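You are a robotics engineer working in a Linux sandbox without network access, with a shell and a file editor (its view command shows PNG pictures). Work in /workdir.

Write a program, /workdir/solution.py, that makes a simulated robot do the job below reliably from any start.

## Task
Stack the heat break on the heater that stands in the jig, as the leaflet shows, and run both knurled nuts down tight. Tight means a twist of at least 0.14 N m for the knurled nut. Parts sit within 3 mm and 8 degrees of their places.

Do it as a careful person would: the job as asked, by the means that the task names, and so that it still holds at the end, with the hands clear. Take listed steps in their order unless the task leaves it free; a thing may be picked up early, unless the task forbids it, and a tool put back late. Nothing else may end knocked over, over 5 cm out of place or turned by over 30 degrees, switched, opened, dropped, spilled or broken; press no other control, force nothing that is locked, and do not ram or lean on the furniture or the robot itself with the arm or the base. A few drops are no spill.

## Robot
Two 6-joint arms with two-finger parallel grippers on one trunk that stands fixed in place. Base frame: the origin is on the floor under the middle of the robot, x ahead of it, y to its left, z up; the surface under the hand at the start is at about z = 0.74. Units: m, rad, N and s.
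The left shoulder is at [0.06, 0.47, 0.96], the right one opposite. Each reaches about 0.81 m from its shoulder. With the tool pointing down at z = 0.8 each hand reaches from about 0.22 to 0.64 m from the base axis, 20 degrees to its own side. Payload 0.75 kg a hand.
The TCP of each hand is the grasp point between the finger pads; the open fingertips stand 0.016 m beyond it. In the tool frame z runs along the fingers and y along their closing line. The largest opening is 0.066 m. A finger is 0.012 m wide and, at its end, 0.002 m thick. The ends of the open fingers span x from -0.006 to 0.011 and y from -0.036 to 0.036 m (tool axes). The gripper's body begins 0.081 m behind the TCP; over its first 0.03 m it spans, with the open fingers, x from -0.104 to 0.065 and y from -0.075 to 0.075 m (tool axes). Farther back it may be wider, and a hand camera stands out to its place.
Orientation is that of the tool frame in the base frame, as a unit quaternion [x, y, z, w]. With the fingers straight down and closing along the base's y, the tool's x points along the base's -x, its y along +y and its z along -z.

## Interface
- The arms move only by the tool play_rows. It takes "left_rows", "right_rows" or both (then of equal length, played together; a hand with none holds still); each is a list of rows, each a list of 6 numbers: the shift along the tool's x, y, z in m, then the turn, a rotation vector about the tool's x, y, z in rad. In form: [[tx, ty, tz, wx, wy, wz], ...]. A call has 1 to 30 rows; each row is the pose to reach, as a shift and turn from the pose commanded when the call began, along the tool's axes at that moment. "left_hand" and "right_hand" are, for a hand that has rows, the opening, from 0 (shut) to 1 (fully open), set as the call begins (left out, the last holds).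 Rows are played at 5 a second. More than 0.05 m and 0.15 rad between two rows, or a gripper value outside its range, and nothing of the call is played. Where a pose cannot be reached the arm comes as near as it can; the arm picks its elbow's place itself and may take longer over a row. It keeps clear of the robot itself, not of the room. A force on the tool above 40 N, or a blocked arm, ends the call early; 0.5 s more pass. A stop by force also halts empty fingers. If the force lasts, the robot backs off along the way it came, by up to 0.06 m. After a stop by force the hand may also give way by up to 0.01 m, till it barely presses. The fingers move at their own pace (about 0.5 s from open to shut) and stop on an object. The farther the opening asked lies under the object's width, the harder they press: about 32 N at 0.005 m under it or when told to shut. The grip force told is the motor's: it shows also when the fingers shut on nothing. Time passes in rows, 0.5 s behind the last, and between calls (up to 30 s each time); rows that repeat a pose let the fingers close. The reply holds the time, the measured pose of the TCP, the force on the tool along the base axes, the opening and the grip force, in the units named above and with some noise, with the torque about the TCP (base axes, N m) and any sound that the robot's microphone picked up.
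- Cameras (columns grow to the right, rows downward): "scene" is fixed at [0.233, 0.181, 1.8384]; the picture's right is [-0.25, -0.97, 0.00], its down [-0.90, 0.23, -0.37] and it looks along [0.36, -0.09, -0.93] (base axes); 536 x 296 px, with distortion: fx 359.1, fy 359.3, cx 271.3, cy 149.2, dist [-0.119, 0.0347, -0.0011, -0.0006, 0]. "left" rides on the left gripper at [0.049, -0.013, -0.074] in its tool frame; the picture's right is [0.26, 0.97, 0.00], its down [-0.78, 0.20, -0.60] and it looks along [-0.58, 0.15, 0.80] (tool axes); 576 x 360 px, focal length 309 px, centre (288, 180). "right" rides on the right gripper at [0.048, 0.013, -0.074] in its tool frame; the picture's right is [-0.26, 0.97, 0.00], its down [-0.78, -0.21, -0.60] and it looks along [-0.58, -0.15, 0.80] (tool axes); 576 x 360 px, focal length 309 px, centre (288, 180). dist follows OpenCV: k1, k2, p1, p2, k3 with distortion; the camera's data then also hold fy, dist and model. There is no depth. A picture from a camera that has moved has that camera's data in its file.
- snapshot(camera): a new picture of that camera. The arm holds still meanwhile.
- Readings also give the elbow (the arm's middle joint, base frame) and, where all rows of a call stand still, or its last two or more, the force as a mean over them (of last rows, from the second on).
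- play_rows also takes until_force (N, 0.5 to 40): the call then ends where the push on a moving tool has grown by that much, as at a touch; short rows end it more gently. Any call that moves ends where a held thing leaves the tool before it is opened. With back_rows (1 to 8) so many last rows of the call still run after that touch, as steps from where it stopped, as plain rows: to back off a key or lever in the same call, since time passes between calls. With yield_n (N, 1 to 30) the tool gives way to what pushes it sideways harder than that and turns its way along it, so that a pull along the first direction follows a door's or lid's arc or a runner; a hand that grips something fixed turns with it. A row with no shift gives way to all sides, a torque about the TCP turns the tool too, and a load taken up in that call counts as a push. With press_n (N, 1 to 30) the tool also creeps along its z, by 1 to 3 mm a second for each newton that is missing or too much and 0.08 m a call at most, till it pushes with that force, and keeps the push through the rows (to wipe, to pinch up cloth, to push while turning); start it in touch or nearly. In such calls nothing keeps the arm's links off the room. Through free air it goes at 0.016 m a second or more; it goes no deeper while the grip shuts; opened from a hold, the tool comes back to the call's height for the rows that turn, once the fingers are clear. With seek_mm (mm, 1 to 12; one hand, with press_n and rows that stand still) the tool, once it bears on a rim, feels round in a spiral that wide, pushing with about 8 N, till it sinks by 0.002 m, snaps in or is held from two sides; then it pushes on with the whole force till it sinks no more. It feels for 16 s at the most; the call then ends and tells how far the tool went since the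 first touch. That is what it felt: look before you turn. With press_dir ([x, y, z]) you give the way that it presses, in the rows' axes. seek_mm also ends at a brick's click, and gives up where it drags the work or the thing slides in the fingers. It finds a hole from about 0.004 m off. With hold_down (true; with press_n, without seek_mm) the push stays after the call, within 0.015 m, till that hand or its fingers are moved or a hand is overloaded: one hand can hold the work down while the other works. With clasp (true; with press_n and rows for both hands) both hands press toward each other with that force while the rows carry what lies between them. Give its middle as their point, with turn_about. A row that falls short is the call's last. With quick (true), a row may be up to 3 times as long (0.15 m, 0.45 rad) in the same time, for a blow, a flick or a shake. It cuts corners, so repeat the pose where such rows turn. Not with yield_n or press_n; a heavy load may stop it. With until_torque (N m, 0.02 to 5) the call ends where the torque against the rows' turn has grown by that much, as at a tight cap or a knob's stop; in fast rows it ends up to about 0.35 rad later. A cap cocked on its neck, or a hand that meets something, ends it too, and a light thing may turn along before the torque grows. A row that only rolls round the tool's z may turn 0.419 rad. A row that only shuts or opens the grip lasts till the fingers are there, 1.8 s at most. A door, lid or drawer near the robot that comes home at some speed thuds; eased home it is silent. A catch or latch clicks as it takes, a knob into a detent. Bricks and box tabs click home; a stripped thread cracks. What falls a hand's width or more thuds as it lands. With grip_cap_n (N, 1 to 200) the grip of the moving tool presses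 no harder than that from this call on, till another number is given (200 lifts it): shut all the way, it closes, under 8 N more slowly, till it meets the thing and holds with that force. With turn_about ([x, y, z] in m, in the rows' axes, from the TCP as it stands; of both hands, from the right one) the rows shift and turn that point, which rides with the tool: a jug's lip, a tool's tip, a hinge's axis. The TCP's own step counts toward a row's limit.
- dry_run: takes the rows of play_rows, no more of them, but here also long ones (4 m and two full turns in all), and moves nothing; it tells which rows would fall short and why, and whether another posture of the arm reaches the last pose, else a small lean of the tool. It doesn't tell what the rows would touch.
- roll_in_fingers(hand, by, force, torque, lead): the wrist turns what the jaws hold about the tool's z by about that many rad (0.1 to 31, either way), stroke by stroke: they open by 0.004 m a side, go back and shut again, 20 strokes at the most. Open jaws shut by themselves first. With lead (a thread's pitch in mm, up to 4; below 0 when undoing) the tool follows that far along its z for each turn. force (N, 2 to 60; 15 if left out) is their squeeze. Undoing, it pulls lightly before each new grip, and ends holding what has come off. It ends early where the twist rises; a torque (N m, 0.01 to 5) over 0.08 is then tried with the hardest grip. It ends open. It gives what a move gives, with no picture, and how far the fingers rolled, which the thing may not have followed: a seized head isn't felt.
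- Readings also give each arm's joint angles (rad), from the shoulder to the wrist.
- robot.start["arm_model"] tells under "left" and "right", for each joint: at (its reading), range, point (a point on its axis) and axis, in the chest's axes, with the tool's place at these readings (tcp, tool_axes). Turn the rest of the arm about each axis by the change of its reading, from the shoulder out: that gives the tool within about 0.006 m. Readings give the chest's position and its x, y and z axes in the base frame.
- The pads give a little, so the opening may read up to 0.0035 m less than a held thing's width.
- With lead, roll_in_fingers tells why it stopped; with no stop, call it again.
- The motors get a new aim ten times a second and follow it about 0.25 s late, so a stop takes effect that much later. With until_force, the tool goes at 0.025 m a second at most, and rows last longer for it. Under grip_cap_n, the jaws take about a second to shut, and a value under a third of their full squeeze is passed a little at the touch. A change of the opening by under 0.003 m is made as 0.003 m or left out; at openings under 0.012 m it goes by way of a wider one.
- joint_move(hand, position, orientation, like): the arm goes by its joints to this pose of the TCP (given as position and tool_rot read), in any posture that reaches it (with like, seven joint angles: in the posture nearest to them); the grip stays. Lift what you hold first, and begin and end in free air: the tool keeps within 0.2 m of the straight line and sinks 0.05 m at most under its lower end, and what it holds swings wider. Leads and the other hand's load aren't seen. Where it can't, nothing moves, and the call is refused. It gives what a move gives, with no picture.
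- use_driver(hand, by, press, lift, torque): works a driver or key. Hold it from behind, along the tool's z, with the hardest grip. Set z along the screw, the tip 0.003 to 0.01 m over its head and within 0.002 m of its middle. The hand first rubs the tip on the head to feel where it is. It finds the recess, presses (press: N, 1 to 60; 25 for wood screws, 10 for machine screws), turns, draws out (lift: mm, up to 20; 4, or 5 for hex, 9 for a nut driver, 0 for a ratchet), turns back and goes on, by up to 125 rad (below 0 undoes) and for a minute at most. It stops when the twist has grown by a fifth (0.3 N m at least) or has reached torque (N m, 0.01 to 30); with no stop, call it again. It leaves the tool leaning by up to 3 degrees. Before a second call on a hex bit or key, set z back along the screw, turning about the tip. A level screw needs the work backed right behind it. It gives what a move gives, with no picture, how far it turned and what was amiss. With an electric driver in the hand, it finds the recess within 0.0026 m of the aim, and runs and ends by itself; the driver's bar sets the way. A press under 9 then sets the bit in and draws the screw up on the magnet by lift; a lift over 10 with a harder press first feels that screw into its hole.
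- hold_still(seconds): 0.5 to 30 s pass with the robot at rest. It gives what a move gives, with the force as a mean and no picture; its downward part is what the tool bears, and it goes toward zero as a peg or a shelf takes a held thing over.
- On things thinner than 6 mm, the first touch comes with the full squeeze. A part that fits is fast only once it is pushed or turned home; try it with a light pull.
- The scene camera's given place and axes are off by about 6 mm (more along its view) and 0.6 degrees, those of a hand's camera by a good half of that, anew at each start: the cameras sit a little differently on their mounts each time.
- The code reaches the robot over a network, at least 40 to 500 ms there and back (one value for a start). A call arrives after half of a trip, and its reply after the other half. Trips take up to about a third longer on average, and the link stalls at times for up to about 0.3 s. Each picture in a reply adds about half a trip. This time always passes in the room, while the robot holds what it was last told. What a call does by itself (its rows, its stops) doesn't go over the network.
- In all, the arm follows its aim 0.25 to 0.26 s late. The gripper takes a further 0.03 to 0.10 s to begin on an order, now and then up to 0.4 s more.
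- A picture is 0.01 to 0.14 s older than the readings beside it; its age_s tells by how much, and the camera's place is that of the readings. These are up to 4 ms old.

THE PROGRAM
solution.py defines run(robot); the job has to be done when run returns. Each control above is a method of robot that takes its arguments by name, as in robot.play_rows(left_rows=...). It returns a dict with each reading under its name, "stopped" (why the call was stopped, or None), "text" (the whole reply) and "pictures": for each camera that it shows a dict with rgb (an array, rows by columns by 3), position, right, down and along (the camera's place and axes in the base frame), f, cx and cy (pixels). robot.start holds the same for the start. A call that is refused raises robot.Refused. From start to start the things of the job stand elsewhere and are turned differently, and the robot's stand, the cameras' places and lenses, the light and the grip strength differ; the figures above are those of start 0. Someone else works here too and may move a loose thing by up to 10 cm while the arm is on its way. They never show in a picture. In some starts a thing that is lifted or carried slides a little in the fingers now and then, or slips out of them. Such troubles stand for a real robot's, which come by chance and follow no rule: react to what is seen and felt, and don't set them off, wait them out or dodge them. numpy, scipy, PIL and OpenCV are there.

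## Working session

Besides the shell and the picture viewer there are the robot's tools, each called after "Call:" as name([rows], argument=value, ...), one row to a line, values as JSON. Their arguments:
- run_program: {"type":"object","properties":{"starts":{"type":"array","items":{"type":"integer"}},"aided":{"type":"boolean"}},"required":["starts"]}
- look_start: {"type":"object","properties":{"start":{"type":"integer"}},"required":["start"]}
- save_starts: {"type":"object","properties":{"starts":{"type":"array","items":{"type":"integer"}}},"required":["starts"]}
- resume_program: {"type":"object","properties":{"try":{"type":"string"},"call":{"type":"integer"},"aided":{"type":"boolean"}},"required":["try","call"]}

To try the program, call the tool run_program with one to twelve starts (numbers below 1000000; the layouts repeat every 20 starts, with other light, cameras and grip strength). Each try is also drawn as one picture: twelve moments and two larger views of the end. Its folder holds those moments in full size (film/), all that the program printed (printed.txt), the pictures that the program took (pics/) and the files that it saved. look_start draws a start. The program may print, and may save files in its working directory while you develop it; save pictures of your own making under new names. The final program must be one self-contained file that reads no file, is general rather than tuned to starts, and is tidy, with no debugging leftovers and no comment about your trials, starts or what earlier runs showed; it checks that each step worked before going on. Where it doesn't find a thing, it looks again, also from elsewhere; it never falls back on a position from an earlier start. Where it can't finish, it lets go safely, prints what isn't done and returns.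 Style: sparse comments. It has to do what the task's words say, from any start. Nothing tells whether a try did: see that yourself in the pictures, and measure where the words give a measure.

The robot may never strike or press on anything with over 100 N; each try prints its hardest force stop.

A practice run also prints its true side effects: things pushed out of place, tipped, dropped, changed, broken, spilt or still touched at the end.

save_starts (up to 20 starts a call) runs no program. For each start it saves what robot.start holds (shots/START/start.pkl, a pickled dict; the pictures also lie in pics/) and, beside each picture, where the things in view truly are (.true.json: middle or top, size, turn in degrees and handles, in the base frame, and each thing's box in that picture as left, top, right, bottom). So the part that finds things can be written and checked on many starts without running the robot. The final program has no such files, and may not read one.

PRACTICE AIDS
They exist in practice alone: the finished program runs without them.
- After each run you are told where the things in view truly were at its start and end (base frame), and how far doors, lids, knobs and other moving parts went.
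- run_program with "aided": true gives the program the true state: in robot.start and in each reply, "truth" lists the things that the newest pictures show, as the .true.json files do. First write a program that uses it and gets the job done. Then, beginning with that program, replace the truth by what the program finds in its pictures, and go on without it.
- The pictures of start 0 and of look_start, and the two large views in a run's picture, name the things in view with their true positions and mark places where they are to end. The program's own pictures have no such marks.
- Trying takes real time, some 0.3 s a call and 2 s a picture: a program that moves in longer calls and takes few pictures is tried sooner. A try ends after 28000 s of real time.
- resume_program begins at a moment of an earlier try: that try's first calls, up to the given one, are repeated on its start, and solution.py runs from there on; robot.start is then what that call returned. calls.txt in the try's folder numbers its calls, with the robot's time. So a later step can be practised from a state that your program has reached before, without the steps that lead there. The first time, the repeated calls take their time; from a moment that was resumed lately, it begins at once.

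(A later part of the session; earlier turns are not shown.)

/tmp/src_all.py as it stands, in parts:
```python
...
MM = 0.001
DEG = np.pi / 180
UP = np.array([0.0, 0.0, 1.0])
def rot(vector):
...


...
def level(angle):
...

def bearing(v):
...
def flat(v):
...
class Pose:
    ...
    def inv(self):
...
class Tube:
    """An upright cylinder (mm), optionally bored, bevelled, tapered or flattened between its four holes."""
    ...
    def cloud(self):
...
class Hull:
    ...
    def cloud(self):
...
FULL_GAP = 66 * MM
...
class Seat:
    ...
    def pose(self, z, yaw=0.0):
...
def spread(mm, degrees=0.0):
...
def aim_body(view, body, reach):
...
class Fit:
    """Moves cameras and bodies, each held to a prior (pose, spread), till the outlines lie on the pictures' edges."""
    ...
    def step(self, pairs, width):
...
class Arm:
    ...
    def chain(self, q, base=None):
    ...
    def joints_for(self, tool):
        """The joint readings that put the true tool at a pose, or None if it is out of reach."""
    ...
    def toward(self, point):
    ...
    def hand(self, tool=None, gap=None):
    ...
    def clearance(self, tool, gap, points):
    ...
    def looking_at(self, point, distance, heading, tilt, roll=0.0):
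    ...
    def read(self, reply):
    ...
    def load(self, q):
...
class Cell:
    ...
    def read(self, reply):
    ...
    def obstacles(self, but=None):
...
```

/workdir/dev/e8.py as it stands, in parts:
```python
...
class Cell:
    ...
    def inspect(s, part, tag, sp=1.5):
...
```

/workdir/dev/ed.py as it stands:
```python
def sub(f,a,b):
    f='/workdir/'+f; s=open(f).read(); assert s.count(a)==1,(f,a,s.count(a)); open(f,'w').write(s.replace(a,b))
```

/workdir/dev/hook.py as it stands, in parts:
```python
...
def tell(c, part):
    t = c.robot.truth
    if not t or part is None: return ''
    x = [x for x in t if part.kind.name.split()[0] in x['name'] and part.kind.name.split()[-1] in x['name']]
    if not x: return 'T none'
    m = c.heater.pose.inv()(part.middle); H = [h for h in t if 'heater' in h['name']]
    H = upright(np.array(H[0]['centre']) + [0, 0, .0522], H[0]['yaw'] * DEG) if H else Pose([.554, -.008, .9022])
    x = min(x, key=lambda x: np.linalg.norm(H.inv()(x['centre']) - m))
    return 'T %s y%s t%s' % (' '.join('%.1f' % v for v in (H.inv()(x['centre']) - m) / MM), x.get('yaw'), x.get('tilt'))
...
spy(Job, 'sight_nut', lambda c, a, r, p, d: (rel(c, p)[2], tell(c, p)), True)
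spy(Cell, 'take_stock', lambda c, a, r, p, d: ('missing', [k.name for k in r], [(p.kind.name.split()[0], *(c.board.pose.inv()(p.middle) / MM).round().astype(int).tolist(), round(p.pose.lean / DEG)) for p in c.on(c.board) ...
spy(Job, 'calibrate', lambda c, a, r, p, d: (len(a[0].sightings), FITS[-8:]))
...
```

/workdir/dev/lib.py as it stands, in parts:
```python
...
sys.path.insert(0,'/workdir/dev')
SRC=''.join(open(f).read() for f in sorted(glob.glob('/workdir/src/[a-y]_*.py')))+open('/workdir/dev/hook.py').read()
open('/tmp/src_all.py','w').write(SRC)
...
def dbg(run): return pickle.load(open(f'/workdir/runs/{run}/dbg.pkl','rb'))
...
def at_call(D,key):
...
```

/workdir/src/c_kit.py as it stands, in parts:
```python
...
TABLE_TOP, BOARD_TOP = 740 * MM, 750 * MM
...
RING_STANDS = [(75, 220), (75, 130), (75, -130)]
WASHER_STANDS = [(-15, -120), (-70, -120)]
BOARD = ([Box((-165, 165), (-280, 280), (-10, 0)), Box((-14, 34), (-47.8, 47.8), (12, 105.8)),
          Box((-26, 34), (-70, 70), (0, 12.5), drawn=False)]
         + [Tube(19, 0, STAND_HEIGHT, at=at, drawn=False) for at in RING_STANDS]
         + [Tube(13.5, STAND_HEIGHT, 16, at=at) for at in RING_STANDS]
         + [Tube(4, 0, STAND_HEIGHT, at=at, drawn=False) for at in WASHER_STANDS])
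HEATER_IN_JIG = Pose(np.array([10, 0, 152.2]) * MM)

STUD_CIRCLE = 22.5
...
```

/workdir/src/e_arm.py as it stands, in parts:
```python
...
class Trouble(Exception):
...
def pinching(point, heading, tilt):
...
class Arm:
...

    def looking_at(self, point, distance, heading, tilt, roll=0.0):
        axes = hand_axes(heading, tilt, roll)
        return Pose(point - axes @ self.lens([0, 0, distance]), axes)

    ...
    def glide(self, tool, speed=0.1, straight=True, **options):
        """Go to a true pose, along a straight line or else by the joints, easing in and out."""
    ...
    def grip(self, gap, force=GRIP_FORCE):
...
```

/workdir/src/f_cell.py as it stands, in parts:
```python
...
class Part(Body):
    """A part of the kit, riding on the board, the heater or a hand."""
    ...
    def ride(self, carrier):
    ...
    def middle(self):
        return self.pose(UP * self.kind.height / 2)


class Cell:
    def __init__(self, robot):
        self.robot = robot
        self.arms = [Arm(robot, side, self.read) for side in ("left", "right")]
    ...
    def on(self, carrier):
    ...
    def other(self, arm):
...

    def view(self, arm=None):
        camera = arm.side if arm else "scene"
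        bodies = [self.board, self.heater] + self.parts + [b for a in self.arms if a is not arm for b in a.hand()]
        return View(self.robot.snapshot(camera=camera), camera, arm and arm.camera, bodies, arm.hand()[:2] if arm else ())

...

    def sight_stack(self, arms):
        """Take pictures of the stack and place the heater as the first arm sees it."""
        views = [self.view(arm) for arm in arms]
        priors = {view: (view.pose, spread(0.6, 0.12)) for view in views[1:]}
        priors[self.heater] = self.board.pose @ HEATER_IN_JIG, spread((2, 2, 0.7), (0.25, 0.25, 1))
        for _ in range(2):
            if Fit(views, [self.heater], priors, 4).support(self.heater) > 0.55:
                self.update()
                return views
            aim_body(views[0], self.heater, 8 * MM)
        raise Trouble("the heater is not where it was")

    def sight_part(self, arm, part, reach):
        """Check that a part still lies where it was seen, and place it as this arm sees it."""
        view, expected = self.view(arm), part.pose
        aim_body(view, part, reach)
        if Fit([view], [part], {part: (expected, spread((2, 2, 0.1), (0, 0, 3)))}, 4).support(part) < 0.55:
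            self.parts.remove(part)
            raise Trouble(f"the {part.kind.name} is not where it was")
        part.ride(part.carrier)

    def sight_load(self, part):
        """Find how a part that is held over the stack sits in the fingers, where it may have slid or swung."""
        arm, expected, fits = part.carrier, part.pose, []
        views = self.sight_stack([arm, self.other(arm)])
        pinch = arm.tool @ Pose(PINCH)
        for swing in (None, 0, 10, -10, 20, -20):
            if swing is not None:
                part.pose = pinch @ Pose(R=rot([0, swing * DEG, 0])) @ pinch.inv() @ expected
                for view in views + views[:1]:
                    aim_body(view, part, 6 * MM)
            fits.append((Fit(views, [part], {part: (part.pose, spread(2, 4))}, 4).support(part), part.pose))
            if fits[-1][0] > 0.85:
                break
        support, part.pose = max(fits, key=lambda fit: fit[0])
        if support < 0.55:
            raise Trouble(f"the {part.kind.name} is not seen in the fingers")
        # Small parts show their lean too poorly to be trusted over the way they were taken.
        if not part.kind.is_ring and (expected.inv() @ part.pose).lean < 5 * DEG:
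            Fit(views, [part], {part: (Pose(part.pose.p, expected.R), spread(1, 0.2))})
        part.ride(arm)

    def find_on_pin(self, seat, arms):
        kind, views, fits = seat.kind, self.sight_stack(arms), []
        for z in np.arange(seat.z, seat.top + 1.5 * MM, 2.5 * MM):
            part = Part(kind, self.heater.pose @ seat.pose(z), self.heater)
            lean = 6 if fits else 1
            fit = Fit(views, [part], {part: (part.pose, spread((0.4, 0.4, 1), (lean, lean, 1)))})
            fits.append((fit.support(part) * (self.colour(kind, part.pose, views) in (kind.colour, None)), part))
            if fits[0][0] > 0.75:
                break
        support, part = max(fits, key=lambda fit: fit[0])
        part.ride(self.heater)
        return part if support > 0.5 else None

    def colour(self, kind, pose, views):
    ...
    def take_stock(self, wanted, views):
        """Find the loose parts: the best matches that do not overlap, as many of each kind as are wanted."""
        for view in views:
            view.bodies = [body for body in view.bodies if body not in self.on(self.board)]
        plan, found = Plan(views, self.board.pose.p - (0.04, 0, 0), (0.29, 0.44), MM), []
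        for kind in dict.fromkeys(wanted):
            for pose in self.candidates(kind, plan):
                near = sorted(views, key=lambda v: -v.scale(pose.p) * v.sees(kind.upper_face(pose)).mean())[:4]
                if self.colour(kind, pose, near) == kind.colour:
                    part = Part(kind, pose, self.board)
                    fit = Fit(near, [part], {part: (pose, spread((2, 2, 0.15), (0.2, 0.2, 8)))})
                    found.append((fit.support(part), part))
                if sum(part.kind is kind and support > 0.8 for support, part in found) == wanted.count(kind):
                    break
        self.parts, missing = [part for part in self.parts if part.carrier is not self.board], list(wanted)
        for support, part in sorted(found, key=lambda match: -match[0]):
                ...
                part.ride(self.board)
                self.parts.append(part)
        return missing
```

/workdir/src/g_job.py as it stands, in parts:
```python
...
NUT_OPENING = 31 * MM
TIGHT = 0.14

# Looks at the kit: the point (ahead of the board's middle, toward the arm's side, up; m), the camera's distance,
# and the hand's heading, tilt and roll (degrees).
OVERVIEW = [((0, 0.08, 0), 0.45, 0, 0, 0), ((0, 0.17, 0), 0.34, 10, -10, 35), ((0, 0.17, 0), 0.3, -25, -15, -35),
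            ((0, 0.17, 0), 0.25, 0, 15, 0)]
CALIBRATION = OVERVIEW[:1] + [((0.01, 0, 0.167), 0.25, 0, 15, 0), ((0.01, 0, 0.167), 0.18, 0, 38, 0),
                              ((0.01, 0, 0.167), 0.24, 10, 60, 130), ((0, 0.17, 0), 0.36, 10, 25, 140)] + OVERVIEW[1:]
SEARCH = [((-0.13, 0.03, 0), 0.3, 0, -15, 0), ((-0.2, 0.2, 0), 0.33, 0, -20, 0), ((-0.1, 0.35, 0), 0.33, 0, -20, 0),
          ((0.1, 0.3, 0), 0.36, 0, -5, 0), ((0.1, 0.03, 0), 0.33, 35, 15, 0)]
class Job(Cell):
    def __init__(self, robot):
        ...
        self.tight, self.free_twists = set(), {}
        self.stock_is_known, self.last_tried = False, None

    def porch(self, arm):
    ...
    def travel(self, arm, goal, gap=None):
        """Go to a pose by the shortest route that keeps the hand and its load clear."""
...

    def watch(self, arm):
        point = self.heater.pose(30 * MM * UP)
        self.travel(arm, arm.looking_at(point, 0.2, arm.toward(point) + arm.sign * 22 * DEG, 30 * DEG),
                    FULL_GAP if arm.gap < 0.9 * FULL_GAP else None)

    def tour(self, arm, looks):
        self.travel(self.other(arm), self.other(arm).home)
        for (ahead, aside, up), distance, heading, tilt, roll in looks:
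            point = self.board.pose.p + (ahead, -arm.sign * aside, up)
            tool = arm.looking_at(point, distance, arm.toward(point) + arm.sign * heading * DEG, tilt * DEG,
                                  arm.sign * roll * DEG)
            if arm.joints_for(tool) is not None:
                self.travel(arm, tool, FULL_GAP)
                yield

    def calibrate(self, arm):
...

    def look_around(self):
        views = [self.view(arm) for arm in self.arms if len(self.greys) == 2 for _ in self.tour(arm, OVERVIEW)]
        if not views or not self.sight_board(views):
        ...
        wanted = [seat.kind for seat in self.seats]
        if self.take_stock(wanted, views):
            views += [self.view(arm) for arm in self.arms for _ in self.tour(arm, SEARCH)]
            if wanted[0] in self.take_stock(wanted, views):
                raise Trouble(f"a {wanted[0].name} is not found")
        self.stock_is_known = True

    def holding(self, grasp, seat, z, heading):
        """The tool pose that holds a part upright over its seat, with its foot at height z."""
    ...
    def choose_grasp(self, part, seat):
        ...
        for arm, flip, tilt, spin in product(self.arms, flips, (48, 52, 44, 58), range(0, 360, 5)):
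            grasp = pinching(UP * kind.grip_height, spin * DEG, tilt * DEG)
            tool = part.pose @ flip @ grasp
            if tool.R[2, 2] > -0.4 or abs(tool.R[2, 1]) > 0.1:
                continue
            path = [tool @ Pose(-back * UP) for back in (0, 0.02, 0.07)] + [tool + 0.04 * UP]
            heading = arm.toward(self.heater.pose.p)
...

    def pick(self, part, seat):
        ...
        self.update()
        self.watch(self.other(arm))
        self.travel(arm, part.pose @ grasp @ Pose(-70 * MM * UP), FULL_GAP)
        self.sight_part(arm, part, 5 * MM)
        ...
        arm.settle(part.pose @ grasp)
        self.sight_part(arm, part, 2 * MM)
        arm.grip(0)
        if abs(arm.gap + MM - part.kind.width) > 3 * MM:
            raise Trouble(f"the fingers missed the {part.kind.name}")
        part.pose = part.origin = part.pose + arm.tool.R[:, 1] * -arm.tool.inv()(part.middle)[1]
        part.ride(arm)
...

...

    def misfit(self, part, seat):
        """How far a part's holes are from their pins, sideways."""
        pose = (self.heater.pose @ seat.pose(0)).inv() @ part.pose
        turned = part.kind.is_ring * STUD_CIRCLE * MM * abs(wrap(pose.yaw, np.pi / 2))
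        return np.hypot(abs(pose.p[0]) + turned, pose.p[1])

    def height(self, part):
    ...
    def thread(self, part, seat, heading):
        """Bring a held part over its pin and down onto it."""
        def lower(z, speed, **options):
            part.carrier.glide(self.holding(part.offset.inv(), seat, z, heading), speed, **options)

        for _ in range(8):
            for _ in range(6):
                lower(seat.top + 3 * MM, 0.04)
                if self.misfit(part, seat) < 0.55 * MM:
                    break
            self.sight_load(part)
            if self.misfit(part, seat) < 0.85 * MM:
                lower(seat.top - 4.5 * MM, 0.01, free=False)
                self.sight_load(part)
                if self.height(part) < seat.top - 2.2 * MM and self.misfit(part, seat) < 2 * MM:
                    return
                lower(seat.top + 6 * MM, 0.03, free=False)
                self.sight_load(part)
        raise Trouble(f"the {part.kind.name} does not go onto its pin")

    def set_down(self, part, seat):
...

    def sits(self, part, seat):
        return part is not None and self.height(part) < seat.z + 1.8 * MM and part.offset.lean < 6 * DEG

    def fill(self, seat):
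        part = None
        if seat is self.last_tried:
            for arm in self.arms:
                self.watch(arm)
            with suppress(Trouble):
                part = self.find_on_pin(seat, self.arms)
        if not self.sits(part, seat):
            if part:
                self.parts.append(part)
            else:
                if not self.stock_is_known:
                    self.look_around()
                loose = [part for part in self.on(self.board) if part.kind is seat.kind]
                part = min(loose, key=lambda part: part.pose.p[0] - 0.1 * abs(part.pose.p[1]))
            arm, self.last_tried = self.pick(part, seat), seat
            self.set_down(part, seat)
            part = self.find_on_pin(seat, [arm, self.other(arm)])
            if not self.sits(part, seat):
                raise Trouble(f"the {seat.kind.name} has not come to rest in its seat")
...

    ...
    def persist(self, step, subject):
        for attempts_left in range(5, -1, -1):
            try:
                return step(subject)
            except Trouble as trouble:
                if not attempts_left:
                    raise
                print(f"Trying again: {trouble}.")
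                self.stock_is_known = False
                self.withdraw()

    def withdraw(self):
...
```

View /workdir/start0/pics/000_scene.png

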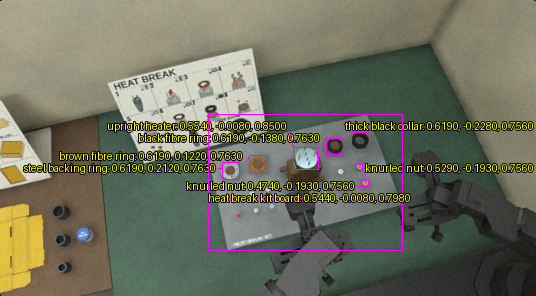

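```bash
cd /workdir && python3 dev/stat.py 019; awk '/^STEP.*fill 10/{f=1} f' runs/019_start3/out.txt | head -60 | cut -c1-200
```

```text
0 red looks 3.6 max 6 H .57/.83 load .76/.80 .88/.97 pin .00/.88 z -0.3-0.2 lean 1.1 part 0.8 gap 8.4 9.0
1 red looks 5.8 max 16 H .82/.84 load .77/.86 .89/.97 pin .00/.87 z -0.3-0.4 lean 0.8 part 0.78 gap 8.4 8.8
2 brown looks 3.9 max 6 H .79/.82 load .96/.71 .98/.93 pin .00/.93 z -0.1-0.5 lean 0.7 part 0.9 gap 52.8 53.1
3 ceramic looks 4.2 max 11 H .83/.81 load .75/.74 .90/.95 pin .00/.96 z 1.6-2.5 lean 0.9 part 0.74 gap 10.8 11.1
4 ceramic looks 4.4 max 9 H .67/.83 load .71/.47 .89/.89 pin .00/.76 z 1.6-2.4 lean 0.6 part 0.7 gap 10.8 11.6
5 ceramic looks 5.4 max 14 H .81/.83 load .47/.31 .87/.80 pin .00/.93 z 1.8-2.4 lean 0.9 part 0.71 gap 10.9 11.7
6 ceramic looks 3.8 max 9 H .74/.83 load .64/.49 .88/.93 pin .00/.62 z 1.7-2.5 lean 0.5 part 0.65 gap 10.9 11.8
7 steel looks 3.9 max 12 H .71/.82 load .59/.78 .97/.90 pin .90/.85 z 15.8-16.2 lean 0.6 part 0.82 gap 56.1 56.4
8 black looks 3.5 max 7 H .59/.80 load .30/.62 .94/.87 pin .84/.68 z 17.1-18.0 lean 1.7 part 0.78 gap 52.8 53.1
9 black looks 3.8 max 5 H .51/.71 load .92/.41 .98/.94 pin .78/.76 z 19.5-19.8 lean 0.9 part 0.92 gap 56.0 56.3
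10 washer looks 7.5 max 25 H .69/.77 load .58/.00 .81/.83 pin .27/.33 z 31.5-44.9 lean 17.0 part 0.7 gap 14.2 15.1
11 washer looks 6.2 max 10 H .68/.79 load .67/.00 .88/.50 pin .79/.84 z 31.6-31.9 lean 1.5 part 0.65 gap 15.1 15.4
12 knurled looks 3.8 max 6 H .62/.77 load .72/.80 .84/.90 pin .90/.91 z 38.1-38.7 lean 1.3 part 0.86 gap 17.9 18.0
13 knurled looks 6.0 max 12 H .66/.77 load .79/.85 .84/.92 pin .90/.94 z 38.0-38.3 lean 1.0 part 0.83 gap 17.9 18.0
STEP 440 fill 10 washer t 717.10 real 1014
  440 choose_grasp right tilt 48.00 head 18.55
  442 sight_part 0.89 d [ 2.7 0.9 0. 0. -0. -0. ] T 198.5 39.6 0.3 y-90.0 t0
  446 sight_part 0.89 d [-2. -0.4 0.1 0. -0. -0. ] T 200.5 40.0 0.2 y-90.0 t0
  440 pick gap 14.50
  449 choose_descent 25.85 32.90
  451 sight_load 0.77/0.81 0.81/0.33 0.81/0.33 0.56/0.33 0.50/0.00 0.60/0.67 0.53/0.75 0.82/0.00 d [ 0.4 0. -0. 0.1 -0.2 0. ] at [-0.1 23. 60.5 0.3 0. ] T -22.9 -23.0 0.3 y-87.0 t0
  453 choose_descent 25.77 32.90
  459 sight_load 0.71/0.81 0.81/0.00 0.81/0.00 0.58/0.92 0.46/0.50 0.57/0.42 0.37/0.58 0.79/0.00 d [-0.9 -0.3 0.3 0. -0. 0. ] at [-0.4 22.3 47.2 0.5 0. ] T -22.5 -21.3 -0.4 y-87.0 t1
  462 sight_load 0.70/0.79 0.72/0.53 0.72/0.53 0.74/0.00 0.73/0.53 0.57/0.00 0.47/0.75 0.73/0.17 d [ 2.5 1.2 -0.9 0. -0.1 -0. ] at [ 2.5 23.4 38.9 0.3 0. ] T -25.5 -22.4 0.9 y-87.0 t0
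  465 sight_load 0.71/0.80 0.81/0.42 0.81/0.00 0.71/0.83 0.44/0.67 0.44/0.42 0.54/0.67 0.79/0.00 d [-2.4 -1.2 0.9 0. 0. -0. ] at [-3. 22. 48.5 0.2 0. ] T -20.0 -25.0 -0.6 y-87.0 t1
  470 sight_load 0.70/0.79 0.81/0.00 0.81/0.00 0.54/0.58 0.53/0.58 0.49/0.00 0.52/0.50 0.80/0.00 d [-0. -0. 0. 0. 0. -0.] at [ 0. 22.1 45.9 0.3 0. ] T -23.0 -22.1 -0.0 y-88.0 t1
  473 sight_load 0.69/0.81 0.77/0.83 0.77/0.83 0.60/0.83 0.58/0.58 0.49/0.00 0.41/0.75 0.77/0.67 d [ 3.3 1.3 -1.2 0.1 -0.3 -0. ] at [ 2.3 25.6 43. 0.5 0. ] T -27.3 -26.6 0.8 y-87.0 t0
  476 sight_load 0.73/0.80 0.79/0.67 0.79/0.67 0.71/0.92 0.48/0.67 0.66/0.62 0.46/0.83 0.79/0.42 d [-0.4 -0.2 0.1 0.1 -0.2 0. ] at [ 0.1 22.1 48.9 0.2 0. ] T -22.1 -24.1 0.9 y-87.0 t1
  481 sight_load 0.70/0.79 0.77/0.83 0.77/0.92 0.72/0.92 0.47/0.54 0.47/0.00 0.45/0.83 0.79/0.58 d [ 0.2 0.1 -0.1 0.1 -0.2 -0. ] at [ 0.1 22.8 46.1 0.3 0. ] T -22.1 -25.8 0.8 y-87.0 t1
  484 sight_load 0.71/0.80 0.77/0.83 0.79/1.00 0.69/0.83 0.77/0.83 0.48/0.75 0.46/0.58 0.78/0.67 d [ 0.2 0.1 -0. 0.1 -0.1 0. ] at [ 1.4 22.7 43. 0.6 0. ] T -23.4 -24.7 0.8 y-88.0 t1
  487 sight_load 0.73/0.81 0.79/0.83 0.79/0.83 0.69/0.92 0.49/0.83 0.54/0.92 0.41/0.83 0.80/1.00 d [ 0.1 0. -0. 0.1 -0.1 0. ] at [ 0.2 23.3 51.8 0.5 0. ] T -23.2 -26.3 1.1 y-87.0 t1
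  490 sight_load 0.74/0.80 0.80/0.92 0.80/0.92 0.68/0.75 0.55/0.75 0.52/0.92 0.45/0.83 0.78/0.75 d [-0.1 -0. 0.1 0. -0. -0. ] at [ 0.2 22.6 49.6 0.4 0. ] T -22.2 -25.6 1.2 y-87.0 t1
  493 sight_load 0.71/0.81 0.77/0.92 0.77/0.92 0.75/0.77 0.50/0.67 0.45/0.25 0.46/0.58 0.77/0.75 d [ 0.2 0.1 -0.1 0.1 -0.1 -0. ] at [ 1.1 22.8 43. 0.6 0. ] T -23.1 -24.8 0.9 y-87.0 t1
  496 sight_load 0.72/0.79 0.77/0.67 0.77/0.67 0.72/0.75 0.46/0.83 0.48/0.75 0.51/0.58 0.79/0.42 d [-0.5 -0.2 0.2 0.1 -0. -0. ] at [-0.6 22. 47.6 0.2 0. ] T -20.4 -25.0 1.3 y-87.0 t2
  503 sight_load 0.72/0.79 0.79/0.75 0.79/0.75 0.70/0.69 0.42/0.67 0.49/0.50 0.41/0.83 0.78/0.50 d [ 0.1 0.1 -0. 0. -0.1 0. ] at [-0.2 23.1 46.8 0.2 0. ] T -21.8 -26.1 1.0 y-87.0 t2
  506 sight_load 0.71/0.80 0.78/0.67 0.78/0.83 0.72/0.75 0.43/0.83 0.64/0.00 0.48/0.67 0.78/0.67 d [ 0.2 0.1 -0.1 0. -0.1 0. ] at [ 1. 23.4 43. 0.6 0. ] T -24.0 -25.4 0.9 y-87.0 t1
  509 sight_load 0.73/0.78 0.79/0.92 0.80/0.92 0.69/0.77 0.79/0.83 0.64/0.88 0.52/0.75 0.78/0.92 d [ 0.2 0. -0.1 0. -0.1 -0. ] at [-0.1 21.5 49.4 0.2 0. ] T -20.9 -24.5 0.5 y-87.0 t2
  512 sight_load 0.71/0.77 0.80/0.83 0.80/0.83 0.68/0.83 0.52/0.67 0.42/0.50 0.45/0.83 0.79/0.83 d [-0. 0. 0. 0. -0. 0.] at [-0.4 22.9 45.6 0.2 0. ] T -21.6 -25.9 1.2 y-87.0 t2
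  515 sight_load 0.71/0.80 0.81/0.92 0.81/1.00 0.70/0.77 0.51/0.58 0.47/0.39 0.51/0.67 0.78/0.75 d [-0.1 0. 0.1 0. -0.1 -0. ] at [ 1.7 22.5 42.9 0.5 0. ] T -23.7 -23.5 0.9 y-87.0 t1
  518 sight_load 0.73/0.79 0.79/0.92 0.78/0.92 0.69/0.85 0.50/0.58 0.59/0.42 0.46/0.67 0.80/0.85 d [ 0.2 0.1 -0.1 -0. -0.1 -0. ] at [-1.5 23.7 46.3 0.2 0. ] T -21.5 -28.7 0.6 y-87.0 t2
  521 sight_load 0.71/0.79 0.80/0.75 0.80/0.75 0.69/0.83 0.48/0.67 0.47/0.75 0.54/0.58 0.77/0.67 d [-0.3 -0.1 0.1 0. -0. -0. ] at [ 0.2 22.6 47.1 0.3 0. ] T -22.2 -25.6 0.7 y-87.0 t2
  524 sight_load 0.70/0.80 0.78/0.83 0.77/0.92 0.78/0.85 0.54/0.75 0.62/0.62 0.39/0.83 0.77/0.83 d [ 0.3 0.1 -0.1 -0. -0. -0. ] at [ 0.8 24. 42.9 0.6 0. ] T -23.8 -26.0 1.0 y-87.0 t1
  527 sight_load 0.74/0.80 0.77/0.92 0.77/0.92 0.72/0.75 0.42/0.67 0.72/0.50 0.51/0.83 0.80/0.92 d [-0.1 -0.1 0. 0. -0.1 -0. ] at [-0.7 21.6 50.6 0.4 0. ] T -20.3 -25.6 1.2 y-87.0 t2
  531 sight_load 0.73/0.78 0.80/0.67 0.81/0.67 0.68/0.83 0.52/0.75 0.47/0.75 0.47/0.75 0.79/0.58 d [-0.4 -0.2 0.2 -0. 0. 0. ] at [-0.6 22.4 47.5 0.3 0. ] T -21.4 -25.4 1.3 y-87.0 t2
  534 sight_load 0.69/0.79 0.75/0.85 0.74/0.85 0.70/0.69 0.57/0.67 0.65/0.00 0.49/0.58 0.74/0.75 d [ 0.4 0.2 -0.2 0. -0. -0. ] at [ 1.3 24. 42.9 0.3 0. ] T -24.3 -26.0 1.0 y-87.0 t2
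  537 sight_load 0.72/0.79 0.78/0.92 0.79/0.92 0.66/0.69 0.56/0.83 0.58/0.75 0.51/0.83 0.79/0.77 d [ 0. 0. 0. 0. -0.1 -0. ] at [ 0.6 23.3 52. 0.4 0. ] T -23.6 -25.3 0.8 y-87.0 t2
  449 set_down released at [ 0.6 23.3 52. 0.4 0. ]
PRINT 539 Trying again: the washer does not go onto its pin.
  !refused 540 joint_move it found no way there; nothing moved
  !refused 542 joint_move it found no way there; nothing moved
STEP 549 fill 10 washer t 870.40 real 1477
  551 find_on_pin 0.77/0.82 0.36/0.36 0.46/0.67 0.40/0.75 0.33/0.65 0.28/0.42 0.33/0.35 None 
  571 take_stock missing [] [('washer', -15, -120, 13, 0), ('washer', -82, -118, 1, 0), ('knurled', -15, -185, 6, 0), ('knurled', -70, -185, 7, 0)]
  571 choose_grasp right tilt 48.00 head 113.90
  574 sight_part 0.85 d [-1.2 2.4 0. 0. 0. 0. ] T 210.6 22.2 -0.1 y-77.0 t0
  571 pick gap None
PRINT 581 Trying again: the right hand does not get to its place.
STEP 587 fill 10 washer t 960.60 real 1632
  589 find_on_pin 0.80/0.83 0.42/0.33 0.41/0.59 0.43/0.52 0.36/0.85 0.44/0.73 0.44/0.31 [-0. 22.9 41.3 17. 0. ] T 120.3 -48.1 -181.4 y-90.0 t0
  591 choose_grasp left tilt 48.00 head -25.81
  592 sight_part 0.40 d [-7.6 -5.2 -0.1 0. -0. 1.5] T none
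  591 pick gap None
PRINT 593 Trying again: the washer is not where it was.
STEP 597 fill 10 washer t 989.30 real 1653
  599 find_on_pin 0.79/0.82 0.29/0.46 0.40/0.63 0.42/0.51 0.34/0.42 0.30/0.41 0.44/0.29 None 
  619 take_stock missing [] [('washer', -83, -118, 1, 0), ('washer', -15, -120, 13, 0), ('knurled', -15, -185, 6, 0), ('knurled', -70, -185, 7, 0)]
  619 choose_grasp right tilt 48.00 head -26.92
  621 sight_part 0.92 d [ 0.7 0.1 0. -0. -0. -0. ] T 208.8 24.6 -0.1 y-77.0 t0
  619 pick gap None
PRINT 628 Trying again: the right hand does not get to its place.
STEP 633 fill 10 washer t 1072.00 real 1772
  635 find_on_pin 0.79/0.82 0.36/0.59 0.35/0.70 0.40/0.76 0.37/0.55 0.32/0.62 0.45/0.55 None 
  655 take_stock missing [] [('washer', -15, -120, 13, 0), ('knurled', -15, -185, 7, 0), ('washer', -83, -118, 1, 0), ('knurled', -70, -185, 7, 0)]
  655 choose_grasp right tilt 48.00 head -27.82
```

```bash
cd /workdir && python3 - <<'E'
import sys; sys.path.insert(0,'dev')
from ed import sub
sub('dev/hook.py',"H[0]['yaw'] * DEG) if H","(H[0]['yaw'] + 90) * DEG) if H")
E
cat > /tmp/t1.py <<'E'
exec(open('/workdir/dev/lib.py').read())
for s in range(12):
    D=dbg(f'019_start{s}')
    ks=[k for k in D['check'] if not isinstance(k,tuple)]
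    job=at_call(D,ks[2])
    for arm in job.arms:
        p=job.heater.pose(35*MM*UP); out=[]
        for d,h,t,r in ((.2,32,70,-152),(.2,22,30,0)):
            q=arm.joints_for(arm.looking_at(p,d,arm.toward(p)+arm.sign*h*DEG,t*DEG,arm.sign*r*DEG)); out.append(q)
        print(s,arm.side,*out, (arm.errors[6:9]/MM).round())
E
python3 /tmp/t1.py
```

```text
0 left [0.43 0.66 1.18 1.37 0.82 1.97] [ 0.65  0.5   1.2   0.32  0.96 -0.63] [ 0.  7. -0.]
0 right [0.4  0.71 1.1  1.33 0.91 2.01] [ 0.61  0.52  1.2   0.33  1.01 -0.68] [-15.   9.  -1.]
1 left [0.43 0.7  1.11 1.3  0.87 2.02] [ 0.66  0.53  1.17  0.27  1.02 -0.62] [ 5.  9. -1.]
1 right [0.43 0.63 1.23 1.33 0.82 1.99] [ 0.65  0.47  1.27  0.27  0.94 -0.6 ] [20.  8. -1.]
2 left [0.43 0.67 1.18 1.39 0.8  1.99] [ 0.65  0.52  1.18  0.34  0.95 -0.6 ] [ 2.  8. -1.]
2 right [0.4  0.66 1.19 1.41 0.88 2.03] [ 0.6   0.51  1.2   0.37  0.99 -0.6 ] [-7. 15. -3.]
3 left [0.46 0.7  1.09 1.2  0.89 2.14] [ 0.68  0.54  1.14  0.19  1.04 -0.51] [-12.   9.  -1.]
3 right [0.42 0.71 1.06 1.2  0.94 2.1 ] [ 0.64  0.48  1.25  0.23  1.02 -0.64] [-16.   2.  -0.]
4 left [0.44 0.73 1.04 1.26 0.9  2.07] [ 0.64  0.52  1.19  0.29  1.   -0.68] [-15.  -5.  -1.]
4 right [0.41 0.68 1.16 1.35 0.9  1.97] [ 0.62  0.52  1.18  0.32  1.03 -0.66] [-23.  -6.   1.]
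5 left [0.44 0.69 1.14 1.32 0.84 1.98] [ 0.66  0.54  1.15  0.27  1.01 -0.61] [ 6. 11. -1.]
5 right [0.4  0.65 1.18 1.33 0.87 1.98] [ 0.62  0.45  1.29  0.31  0.96 -0.67] [ 5. 10. -0.]
6 left [0.44 0.69 1.12 1.3  0.83 2.08] [ 0.66  0.5   1.22  0.28  0.95 -0.56] [11. -4. -1.]
6 right [0.43 0.62 1.24 1.35 0.79 2.  ] [ 0.65  0.46  1.28  0.28  0.91 -0.56] [23. -8. -0.]
7 left [0.45 0.69 1.14 1.33 0.83 2.02] [ 0.66  0.54  1.16  0.3   0.97 -0.61] [  3. -16.   0.]
7 right [0.43 0.62 1.23 1.29 0.82 1.98] [ 0.66  0.45  1.29  0.23  0.93 -0.6 ] [  1. -19.  -0.]
8 left [0.44 0.7  1.12 1.31 0.86 2.12] [ 0.65  0.55  1.14  0.29  1.01 -0.53] [-8.  1. -0.]
8 right [0.4  0.66 1.18 1.36 0.86 1.98] [ 0.62  0.48  1.24  0.32  0.98 -0.64] [-0.  1. -0.]
9 left [0.42 0.69 1.14 1.37 0.87 2.09] [ 0.64  0.52  1.17  0.33  1.01 -0.54] [-6.  4.  0.]
9 right [0.4  0.66 1.17 1.35 0.87 2.04] [ 0.62  0.48  1.25  0.32  0.97 -0.6 ] [-1.  7. -1.]
10 left [0.44 0.69 1.12 1.3  0.85 2.  ] [ 0.66  0.53  1.16  0.28  1.   -0.64] [ 21. -25.  -1.]
10 right [0.45 0.62 1.26 1.33 0.78 2.04] [ 0.68  0.48  1.25  0.2   0.95 -0.45] [ 33. -27.  -1.]
11 left [0.45 0.7  1.11 1.26 0.85 1.97] [ 0.69  0.52  1.18  0.23  0.97 -0.66] [ 4. -8. -1.]
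11 right [0.41 0.62 1.22 1.37 0.81 2.  ] [ 0.62  0.45  1.32  0.33  0.9  -0.62] [  1. -10.   0.]
```

```bash
cd /workdir && cat > /tmp/t1.py <<'E'
exec(open('/workdir/dev/lib.py').read())
D=dbg(f'019_start1')
ks=[k for k in D['check'] if not isinstance(k,tuple)]
job=at_call(D,ks[2])
for arm in job.arms:
    p=job.heater.pose(35*MM*UP)
    for d,h,t,r in ((.2,32,70,-152),(.2,22,30,0)):
        T=arm.looking_at(p,d,arm.toward(p)+arm.sign*h*DEG,t*DEG,arm.sign*r*DEG)
        c=np.vstack([b.cloud() for b in arm.hand(T,FULL_GAP)]); e=(T@arm.lens).p-p
        print(arm.side,T.p,c.min(0),c.max(0),'clear',arm.clearance(T,FULL_GAP,job.obstacles()),'az',bearing(e)/DEG,'el',np.arctan2(e[2],flat(e))/DEG, arm.chain(arm.joints_for(T))[2][[2,4]].round(2).tolist())
for x in json.load(open(glob.glob('/workdir/shots/1/pics/*scene*.true.json')[0])) if 0 else []: print(x)
print(open(glob.glob('/workdir/shots/1/**/*scene*.true.json',recursive=True)[0]).read()[:100])
t=list(D['truth'].values())[0]
print([ (x['name'],x.get('centre'),x.get('size')) for x in t])
E
python3 /tmp/t1.py | cut -c1-2500
```

```text
left [0.6  0.08 1.01] [0.43 0.05 0.92] [0.67 0.31 1.17] clear 0.07463798691497157 az 71.04309577534372 el 43.01862254560103 [[0.28, 0.37, 1.15], [0.54, 0.25, 1.08]]
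left [0.51 0.09 0.98] [0.37 0.01 0.96] [0.6  0.26 1.2 ] clear 0.06458430819895723 az 125.59549462277842 el 23.81978289901909 [[0.22, 0.35, 1.19], [0.46, 0.17, 1.15]]
right [ 0.6  -0.07  1.01] [ 0.43 -0.3   0.92] [ 0.67 -0.04  1.17] clear 0.07364114209355233 az -71.15333241397568 el 43.59884516454097 [[0.26, -0.38, 1.17], [0.53, -0.26, 1.08]]
right [ 0.51 -0.08  0.98] [ 0.38 -0.25  0.96] [ 0.6 -0.   1.2] clear 0.0637992841016541 az -124.26773279932819 el 23.843316436810905 [[0.21, -0.36, 1.2], [0.45, -0.18, 1.15]]
{"time_s": 0.0, "things": [{"name": "brown fibre ring", "centre": [0.619, 0.122, 0.763], "size": [0.
[('brown fibre ring', [0.619, 0.122, 0.763], [0.057, 0.057, 0.002]), ('steel backing ring', [0.619, 0.212, 0.763], [0.057, 0.057, 0.002]), ('black fibre ring', [0.619, -0.138, 0.763], [0.057, 0.057, 0.002]), ('thick black collar', [0.619, -0.228, 0.756], [0.057, 0.057, 0.012]), ('ceramic spacer', [0.529, 0.112, 0.757], [0.012, 0.012, 0.014]), ('ceramic spacer', [0.529, 0.162, 0.757], [0.012, 0.012, 0.014]), ('ceramic spacer', [0.474, 0.112, 0.757], [0.012, 0.012, 0.014]), ('ceramic spacer', [0.474, 0.162, 0.757], [0.012, 0.012, 0.014]), ('red terminal sleeve', [0.529, 0.217, 0.762], [0.01, 0.01, 0.025]), ('wide washer', [0.529, -0.128, 0.763], [0.016, 0.016, 0.002]), ('red terminal sleeve', [0.474, 0.217, 0.762], [0.01, 0.01, 0.025]), ('wide washer', [0.474, -0.128, 0.763], [0.016, 0.016, 0.002]), ('knurled nut', [0.529, -0.193, 0.756], [0.02, 0.02, 0.013]), ('knurled nut', [0.474, -0.193, 0.756], [0.02, 0.02, 0.013]), ('upright heater', [0.554, -0.008, 0.85], [0.066, 0.062, 0.192]), ('heat break kit board', [0.544, -0.008, 0.798], [0.56, 0.33, 0.116])]
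```

```bash
cd /workdir && python3 - <<'E'
import sys; sys.path.insert(0,'dev')
from ed import sub
C,F,J='src/c_kit.py','src/f_cell.py','src/g_job.py'
sub(C,'''WASHER_STANDS = [(-15, -120), (-70, -120)]
''','''WASHER_STANDS = [(-15, -120), (-70, -120)]
SLEEVE_PINS = [(-15, 225), (-70, 225)]
''')
sub(C,'''for at in WASHER_STANDS])''','''for at in WASHER_STANDS]
         + [Tube(1.3, 0, 10, at=at, drawn=False) for at in SLEEVE_PINS])''')

sub(F,'''    def sight_stack(self, arms):
        """Take pictures of the stack and place the heater as the first arm sees it."""
        views = [self.view(arm) for arm in arms]
''','''    def sight_stack(self, arms, expected=()):
        """Take pictures of the stack and place the heater as the first arm sees it."""
        views = [self.view(arm, expected) for arm in arms]
''')
sub(F,'''    def view(self, arm=None):
        camera = arm.side if arm else "scene"
        bodies = [self.board, self.heater] + self.parts + [b for a in self.arms if a is not arm for b in a.hand()]
''','''    def view(self, arm=None, expected=()):
        camera = arm.side if arm else "scene"
        bodies = [self.board, self.heater, *self.parts, *expected] + [b for a in self.arms if a is not arm for b in a.hand()]
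''')
sub(F,'''(expected, spread((2, 2, 0.1), (0, 0, 3)))}, 4)''','''(expected, spread(0.7, (0, 0, 3)))}, 4)''')
sub(F,'''        kind, views, fits = seat.kind, self.sight_stack(arms), []
        for z in np.arange(seat.z, seat.top + 1.5 * MM, 2.5 * MM):
            part = Part(kind, self.heater.pose @ seat.pose(z), self.heater)
            lean = 6 if fits else 1
            fit = Fit(views, [part], {part: (part.pose, spread((0.4, 0.4, 1), (lean, lean, 1)))})
            fits.append((fit.support(part) * (self.colour(kind, part.pose, views) in (kind.colour, None)), part))
            if fits[0][0] > 0.75:
                break
        support, part = max(fits, key=lambda fit: fit[0])
        part.ride(self.heater)
        return part if support > 0.5 else None
''','''        part, fits = Part(seat.kind, self.heater.pose @ seat.pose(seat.z), self.heater), []
        views = self.sight_stack(arms, [part])
        for z in np.arange(seat.z, seat.top + 1.5 * MM, 2 * MM):
            part.pose, lean = self.heater.pose @ seat.pose(z), 6 if fits else 1
            fit = Fit(views, [part], {part: (part.pose, spread((0.4, 0.4, 1), (lean, lean, 1)))})
            fits.append((fit.support(part) * (self.colour(part.kind, part.pose, views) in (part.kind.colour, None)), part.pose))
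            if fits[0][0] > 0.75:
                break
        support, part.pose = max(fits, key=lambda fit: fit[0])
        part.ride(self.heater)
        return part if support > 0.62 else None
''')
sub(F,'''        for swing in (None, 0, 10, -10, 20, -20):
            if swing is not None:
                part.pose = pinch @ Pose(R=rot([0, swing * DEG, 0])) @ pinch.inv() @ expected
                for view in views + views[:1]:
                    aim_body(view, part, 6 * MM)
            fits.append((Fit(views, [part], {part: (part.pose, spread(2, 4))}, 4).support(part), part.pose))
''','''        for swing in (None, 0, 5, -5, 10, -10, 16, -16, 24, -24):
            if swing is not None:
                part.pose = pinch @ Pose(R=rot([0, swing * DEG, 0])) @ pinch.inv() @ expected
                for view, reach in zip(views[::-1] * 2, (7, 7, 3, 3)):
                    aim_body(view, part, reach * MM)
            fit = Fit(views, [part], {part: (part.pose, spread(2, 4))}, 4)
            fits.append((fit.support(part) + 0.03 * (swing is None), part.pose))
''')

sub(J,'''CALIBRATION = OVERVIEW[:1] + [((0.01, 0, 0.167), 0.25, 0, 15, 0), ((0.01, 0, 0.167), 0.18, 0, 38, 0),
                              ((0.01, 0, 0.167), 0.24, 10, 60, 130), ((0, 0.17, 0), 0.36, 10, 25, 140)] + OVERVIEW[1:]
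''','''STACK = (0.01, 0, 0.185)
FROM_NEAR_SIDE, FROM_FAR_SIDE = (STACK, 0.18, 10, 25, 0), (STACK, 0.2, 32, 70, -152)
CALIBRATION = (OVERVIEW[:1] + [(STACK, 0.25, 0, 12, 0), (STACK, 0.17, 0, 42, 0), FROM_FAR_SIDE,
                               ((0, 0.17, 0), 0.36, 10, 25, -140)] + OVERVIEW[1:])
''')
sub(J,'''    def watch(self, arm):
        point = self.heater.pose(30 * MM * UP)
        self.travel(arm, arm.looking_at(point, 0.2, arm.toward(point) + arm.sign * 22 * DEG, 30 * DEG),
                    FULL_GAP if arm.gap < 0.9 * FULL_GAP else None)

    def tour(self, arm, looks):
        self.travel(self.other(arm), self.other(arm).home)
        for (ahead, aside, up), distance, heading, tilt, roll in looks:
            point = self.board.pose.p + (ahead, -arm.sign * aside, up)
            tool = arm.looking_at(point, distance, arm.toward(point) + arm.sign * heading * DEG, tilt * DEG,
                                  arm.sign * roll * DEG)
            if arm.joints_for(tool) is not None:
                self.travel(arm, tool, FULL_GAP)
                yield
''','''    def vantage(self, arm, look):
        (ahead, aside, up), distance, heading, tilt, roll = look
        point = self.board.pose.p + (ahead, -arm.sign * aside, up)
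        return arm.looking_at(point, distance, arm.toward(point) + arm.sign * heading * DEG, tilt * DEG, arm.sign * roll * DEG)

    def watch(self, arm, look):
        self.travel(arm, self.vantage(arm, look), FULL_GAP if arm.gap < 0.9 * FULL_GAP else None)

    def tour(self, arm, looks):
        self.travel(self.other(arm), self.other(arm).home)
        for look in looks:
            if arm.joints_for(self.vantage(arm, look)) is not None:
                self.watch(arm, look)
                yield
''')
sub(J,'''        self.watch(self.other(arm))
        self.travel(arm, part.pose @ grasp''','''        self.watch(self.other(arm), FROM_FAR_SIDE)
        self.travel(arm, part.pose @ grasp''')
E
sed -n 1,30p runs/019_start1/out.txt | cut -c1-220
```

```text
STEP 0 fill 0 red sleeve t 0 real 0
  5 calibrate 8 ['0.85', '0.98', '0.92', '0.94', '0.98', '0.94', '0.99', '0.96']
  23 calibrate 8 ['0.85', '0.95', '0.97', '0.98', '0.95', '0.97', '0.94', '0.90']
  42 take_stock missing [] 
  42 choose_grasp left tilt 48.00 head -42.13
  45 sight_part 0.99 d [ 1.7 -1.3 -0. -0. -0. 0. ] T -146.6 -248.8 -0.4 y-90.0 t0
  51 sight_part 0.87 d [-0.5 0.6 0. -0. -0. 0. ] T -146.2 -249.4 -0.4 y-90.0 t0
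  42 pick gap 8.50
  54 choose_descent -66.54 12.90
  56 sight_load 0.96/0.93 0.91/0.94 0.91/0.92 d [-0. 0.1 0.8 0.1 0. 0. ] at [ 6.9 -0.5 59.1 0.2 -0. ] T -5.9 7.5 -0.6 y-119.0 t1
  58 choose_descent -66.55 13.90
  59 sight_load 0.95/0.93 0.89/1.00 0.89/1.00 d [-0.2 0.4 0.1 0.1 0.1 0. ] at [ 7.7 -0.5 24.2 0.6 -0. ] T -6.6 8.6 -0.6 y-120.0 t0
  62 sight_load 0.93/0.93 0.85/0.97 0.84/1.00 d [ 0. -0.3 -0.1 0.1 0. 0. ] at [ 7.7 0.5 17. 0.2 -0. ] T -8.7 7.5 -0.4 y-119.0 t1
  54 set_down released at [ 8.4 -0.1 14.2 0.1 -0. ]
  67 find_on_pin 0.96/0.87 0.00/0.93 [ 7.9 -0.1 0.1 0.6 -0. ] T -7.8 8.2 -0.6 y-120.0 t0
STEP 69 fill 1 red sleeve t 155.50 real 216
  69 choose_grasp left tilt 48.00 head -45.29
  71 sight_part 1.00 d [ 1.3 -1. -0. -0. -0. 0. ] T 22.4 -216.4 151.5 y-120.0 t0
  74 sight_part 0.85 d [-0.2 -0.2 0.1 -0. -0. -0. ] T 22.6 -216.3 151.4 y-120.0 t0
  69 pick gap 8.60
  77 choose_descent -18.56 9.90
  80 sight_load 0.95/0.95 0.95/0.93 0.88/0.96 d [-0.5 0.1 1.2 -0.1 0.1 -0. ] at [-7.7 -1.1 62.6 0.4 0. ] T 8.7 -7.0 -0.1 y-63.0 t1
  82 choose_descent -18.50 9.90
  84 sight_load 0.98/0.94 0.94/0.92 0.88/0.96 d [-0.1 0. 0. 0. 0. -0. ] at [-7.9 0. 23.8 0.1 0. ] T 8.0 -8.1 -0.3 y-63.0 t1
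  87 sight_load 0.98/0.93 0.89/1.00 0.88/1.00 d [-0.1 0.1 -0.1 0.1 0. 0. ] at [-7.5 -0. 18.2 0.3 0. ] T 7.6 -7.0 -0.7 y-63.0 t1
  77 set_down released at [-6.7 0.2 11.4 0.4 0. ]
  92 find_on_pin 0.95/0.85 0.00/0.98 [-7.2 -0. 0.2 0.5 -0. ] T 7.3 -6.9 -0.7 y-61.0 t0
STEP 94 fill 2 brown fibre ring t 203.90 real 273
  94 choose_grasp left tilt 48.00 head -44.68
  96 sight_part 0.93 d [ 0.1 -0.9 0.3 -0. -0. -0. ] T -195.5 -64.1 -0.5 y-90.0 t0
```

```bash
cd /workdir && python3 - <<'E'
import sys; sys.path.insert(0,'dev')
from ed import sub
C,F,J='src/c_kit.py','src/f_cell.py','src/g_job.py'
sub(J,"(STACK, 0.18, 10, 25, 0)","(STACK, 0.2, 22, 30, 0)")
sub(J,'''        self.stock_is_known, self.last_tried = False, None
''','''        self.last_tried = None
''')
sub(J,'''    def look_around(self):
''','''    def look_around(self, widely):
''')
sub(J,'''        if self.take_stock(wanted, views):
            views += [self.view(arm) for arm in self.arms for _ in self.tour(arm, SEARCH)]
            if wanted[0] in self.take_stock(wanted, views):
                raise Trouble(f"a {wanted[0].name} is not found")
        self.stock_is_known = True
''','''        if widely and wanted:
            views += [self.view(arm) for arm in self.arms for _ in self.tour(arm, SEARCH)]
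        self.take_stock(wanted, views)

    def nearest(self, kind):
        loose = [part for part in self.on(self.board) if part.kind is kind]
        if not loose:
            raise Trouble(f"a {kind.name} is not found")
        return min(loose, key=lambda part: part.pose.p[0] - 0.1 * abs(part.pose.p[1]))
''')
sub(J,'''        part = None
        if seat is self.last_tried:
            for arm in self.arms:
                self.watch(arm)
            with suppress(Trouble):
                part = self.find_on_pin(seat, self.arms)
        if not self.sits(part, seat):
            if part:
                self.parts.append(part)
            else:
                if not self.stock_is_known:
                    self.look_around()
                loose = [part for part in self.on(self.board) if part.kind is seat.kind]
                part = min(loose, key=lambda part: part.pose.p[0] - 0.1 * abs(part.pose.p[1]))
            arm, self.last_tried = self.pick(part, seat), seat
            self.set_down(part, seat)
            part = self.find_on_pin(seat, [arm, self.other(arm)])
''','''        part = self.inspect(seat, self.arms[0]) if seat is self.last_tried else None
        if not self.sits(part, seat):
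            if part:
                self.parts.append(part)
            else:
                part = self.nearest(seat.kind)
            arm, self.last_tried = self.pick(part, seat), seat
            self.set_down(part, seat)
            part = self.inspect(seat, arm)
''')
sub(J,'''    def sits(self, part, seat):''','''    def inspect(self, seat, arm):
        self.watch(arm, FROM_NEAR_SIDE)
        self.watch(self.other(arm), FROM_FAR_SIDE)
        return self.find_on_pin(seat, [arm, self.other(arm)])

    def sits(self, part, seat):''')
sub(J,'''        for attempts_left in range(5, -1, -1):
            try:
                return step(subject)
            except Trouble as trouble:
                if not attempts_left:
                    raise
                print(f"Trying again: {trouble}.")
                self.stock_is_known = False
                self.withdraw()
''','''        for attempt in range(ATTEMPTS):
            try:
                if attempt or not self.greys:
                    self.look_around(widely=attempt > 1)
                return step(subject)
            except Trouble as trouble:
                if attempt == ATTEMPTS - 1:
                    raise
                print(f"Trying again: {trouble}.")
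                self.withdraw()
''')
sub(J,'''TIGHT = 0.14
''','''TIGHT = 0.14
ATTEMPTS = 7
''')
sub(J,'''    def misfit(self, part, seat):
        """How far a part's holes are from their pins, sideways."""
        pose = (self.heater.pose @ seat.pose(0)).inv() @ part.pose
''','''    def misfit(self, part, seat, nudge):
        """How far a part's holes are from where they are aimed, sideways."""
        pose = (self.heater.pose @ seat.pose(0) + nudge).inv() @ part.pose
''')
sub(J,'''        """Bring a held part over its pin and down onto it."""
        def lower(z, speed, **options):
            part.carrier.glide(self.holding(part.offset.inv(), seat, z, heading), speed, **options)

        for _ in range(8):
            for _ in range(6):
                lower(seat.top + 3 * MM, 0.04)
                if self.misfit(part, seat) < 0.55 * MM:
                    break
            self.sight_load(part)
            if self.misfit(part, seat) < 0.85 * MM:
                lower(seat.top - 4.5 * MM, 0.01, free=False)
                self.sight_load(part)
                if self.height(part) < seat.top - 2.2 * MM and self.misfit(part, seat) < 2 * MM:
                    return
                lower(seat.top + 6 * MM, 0.03, free=False)
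                self.sight_load(part)
        raise Trouble(f"the {part.kind.name} does not go onto its pin")
''','''        """Bring a held part over its pin and down onto it; where it lands on the tip, try a little to either side."""
        def lower(z, speed, **options):
            part.carrier.glide(self.holding(part.offset.inv(), seat, z, heading) + nudge, speed, **options)

        def line_up():
            for _ in range(6):
                lower(seat.top + 3 * MM, 0.04)
                if self.misfit(part, seat, nudge) < 0.55 * MM:
                    break
            self.sight_load(part)
            return self.misfit(part, seat, nudge) < 0.85 * MM

        for nudge in np.outer([0, 0, 0, 1, -1, 2, -2], MM * level(heading)):
            if any(line_up() for _ in range(3)):
                lower(seat.top - 4.5 * MM, 0.01, free=False)
                self.sight_load(part)
                cocked = part.kind.is_ring * STUD_CIRCLE * MM * abs(part.pose.R[:, 2] @ self.heater.pose.R[:, 1])
                if self.height(part) + cocked < seat.top - 2 * MM and self.misfit(part, seat, nudge) < 2.5 * MM:
                    return
                lower(seat.top + 6 * MM, 0.03, free=False)
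                self.sight_load(part)
        raise Trouble(f"the {part.kind.name} does not go onto its pin")
''')
sub(F,'''                self.parts.append(part)
        return missing''','''                self.parts.append(part)''')
sub('dev/hook.py',"('missing', [k.name for k in r], [(p.kind","('found', len(c.on(c.board)), 'of', len(a[0]), [(p.kind")

# floor clearance
sub(J,'''            grasp = pinching(UP * kind.grip_height, spin * DEG, tilt * DEG)
            tool = part.pose @ flip @ grasp
            if tool.R[2, 2] > -0.4 or abs(tool.R[2, 1]) > 0.1:
                continue
''','''            tool = part.pose @ flip @ pinching(UP * kind.grip_height, spin * DEG, tilt * DEG)
            if tool.R[2, 2] > -0.4 or abs(tool.R[2, 1]) > 0.1:
                continue
            tool += UP * max(0, part.floor + MM - arm.lowest(tool))
            grasp = (part.pose @ flip).inv() @ tool
''')
sub(F,'''        return self.pose(UP * self.kind.height / 2)
''','''        return self.pose(UP * self.kind.height / 2)

    @property
    def floor(self):
        return BOARD_TOP if self.cloud()[:, 2].min() > BOARD_TOP - 5 * MM else TABLE_TOP
''')
sub('src/e_arm.py','''    def looking_at(''','''    def lowest(self, tool):
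        return min(finger.cloud()[:, 2].min() for finger in self.hand(tool, 0)[:2])

    def looking_at(''')
sub(J,'''        self.sight_part(arm, part, 2 * MM)
        arm.grip(0)
''','''        self.sight_part(arm, part, 2 * MM)
        if part.middle[2] < part.floor + 3 * MM:
            arm.glide(part.pose @ grasp + -4 * MM * UP, 0.01, free=False)
        arm.grip(0)
''')
E
python3 dev/kinsim.py 1 0 | cut -c1-150 | tail -30
```

```text
Traceback (most recent call last):
  File "/workdir/dev/kinsim.py", line 36, in <module>
    try: _run(r)
         ~~~~^^^
  File "/tmp/src_all.py", line 1292, in run
    job.work()
    ~~~~~~~~^^
  File "/tmp/src_all.py", line 1281, in work
    self.persist(self.fill, self.seats[0])
    ~~~~~~~~~~~~^^^^^^^^^^^^^^^^^^^^^^^^^^
  File "/tmp/src_all.py", line 1399, in persist_
    return _persist(s, logged, subject)
  File "/tmp/src_all.py", line 1266, in persist
    self.look_around(widely=attempt > 1)
    ~~~~~~~~~~~~~~~~^^^^^^^^^^^^^^^^^^^^
TypeError: stub.<locals>.look() got an unexpected keyword argument 'widely'
```

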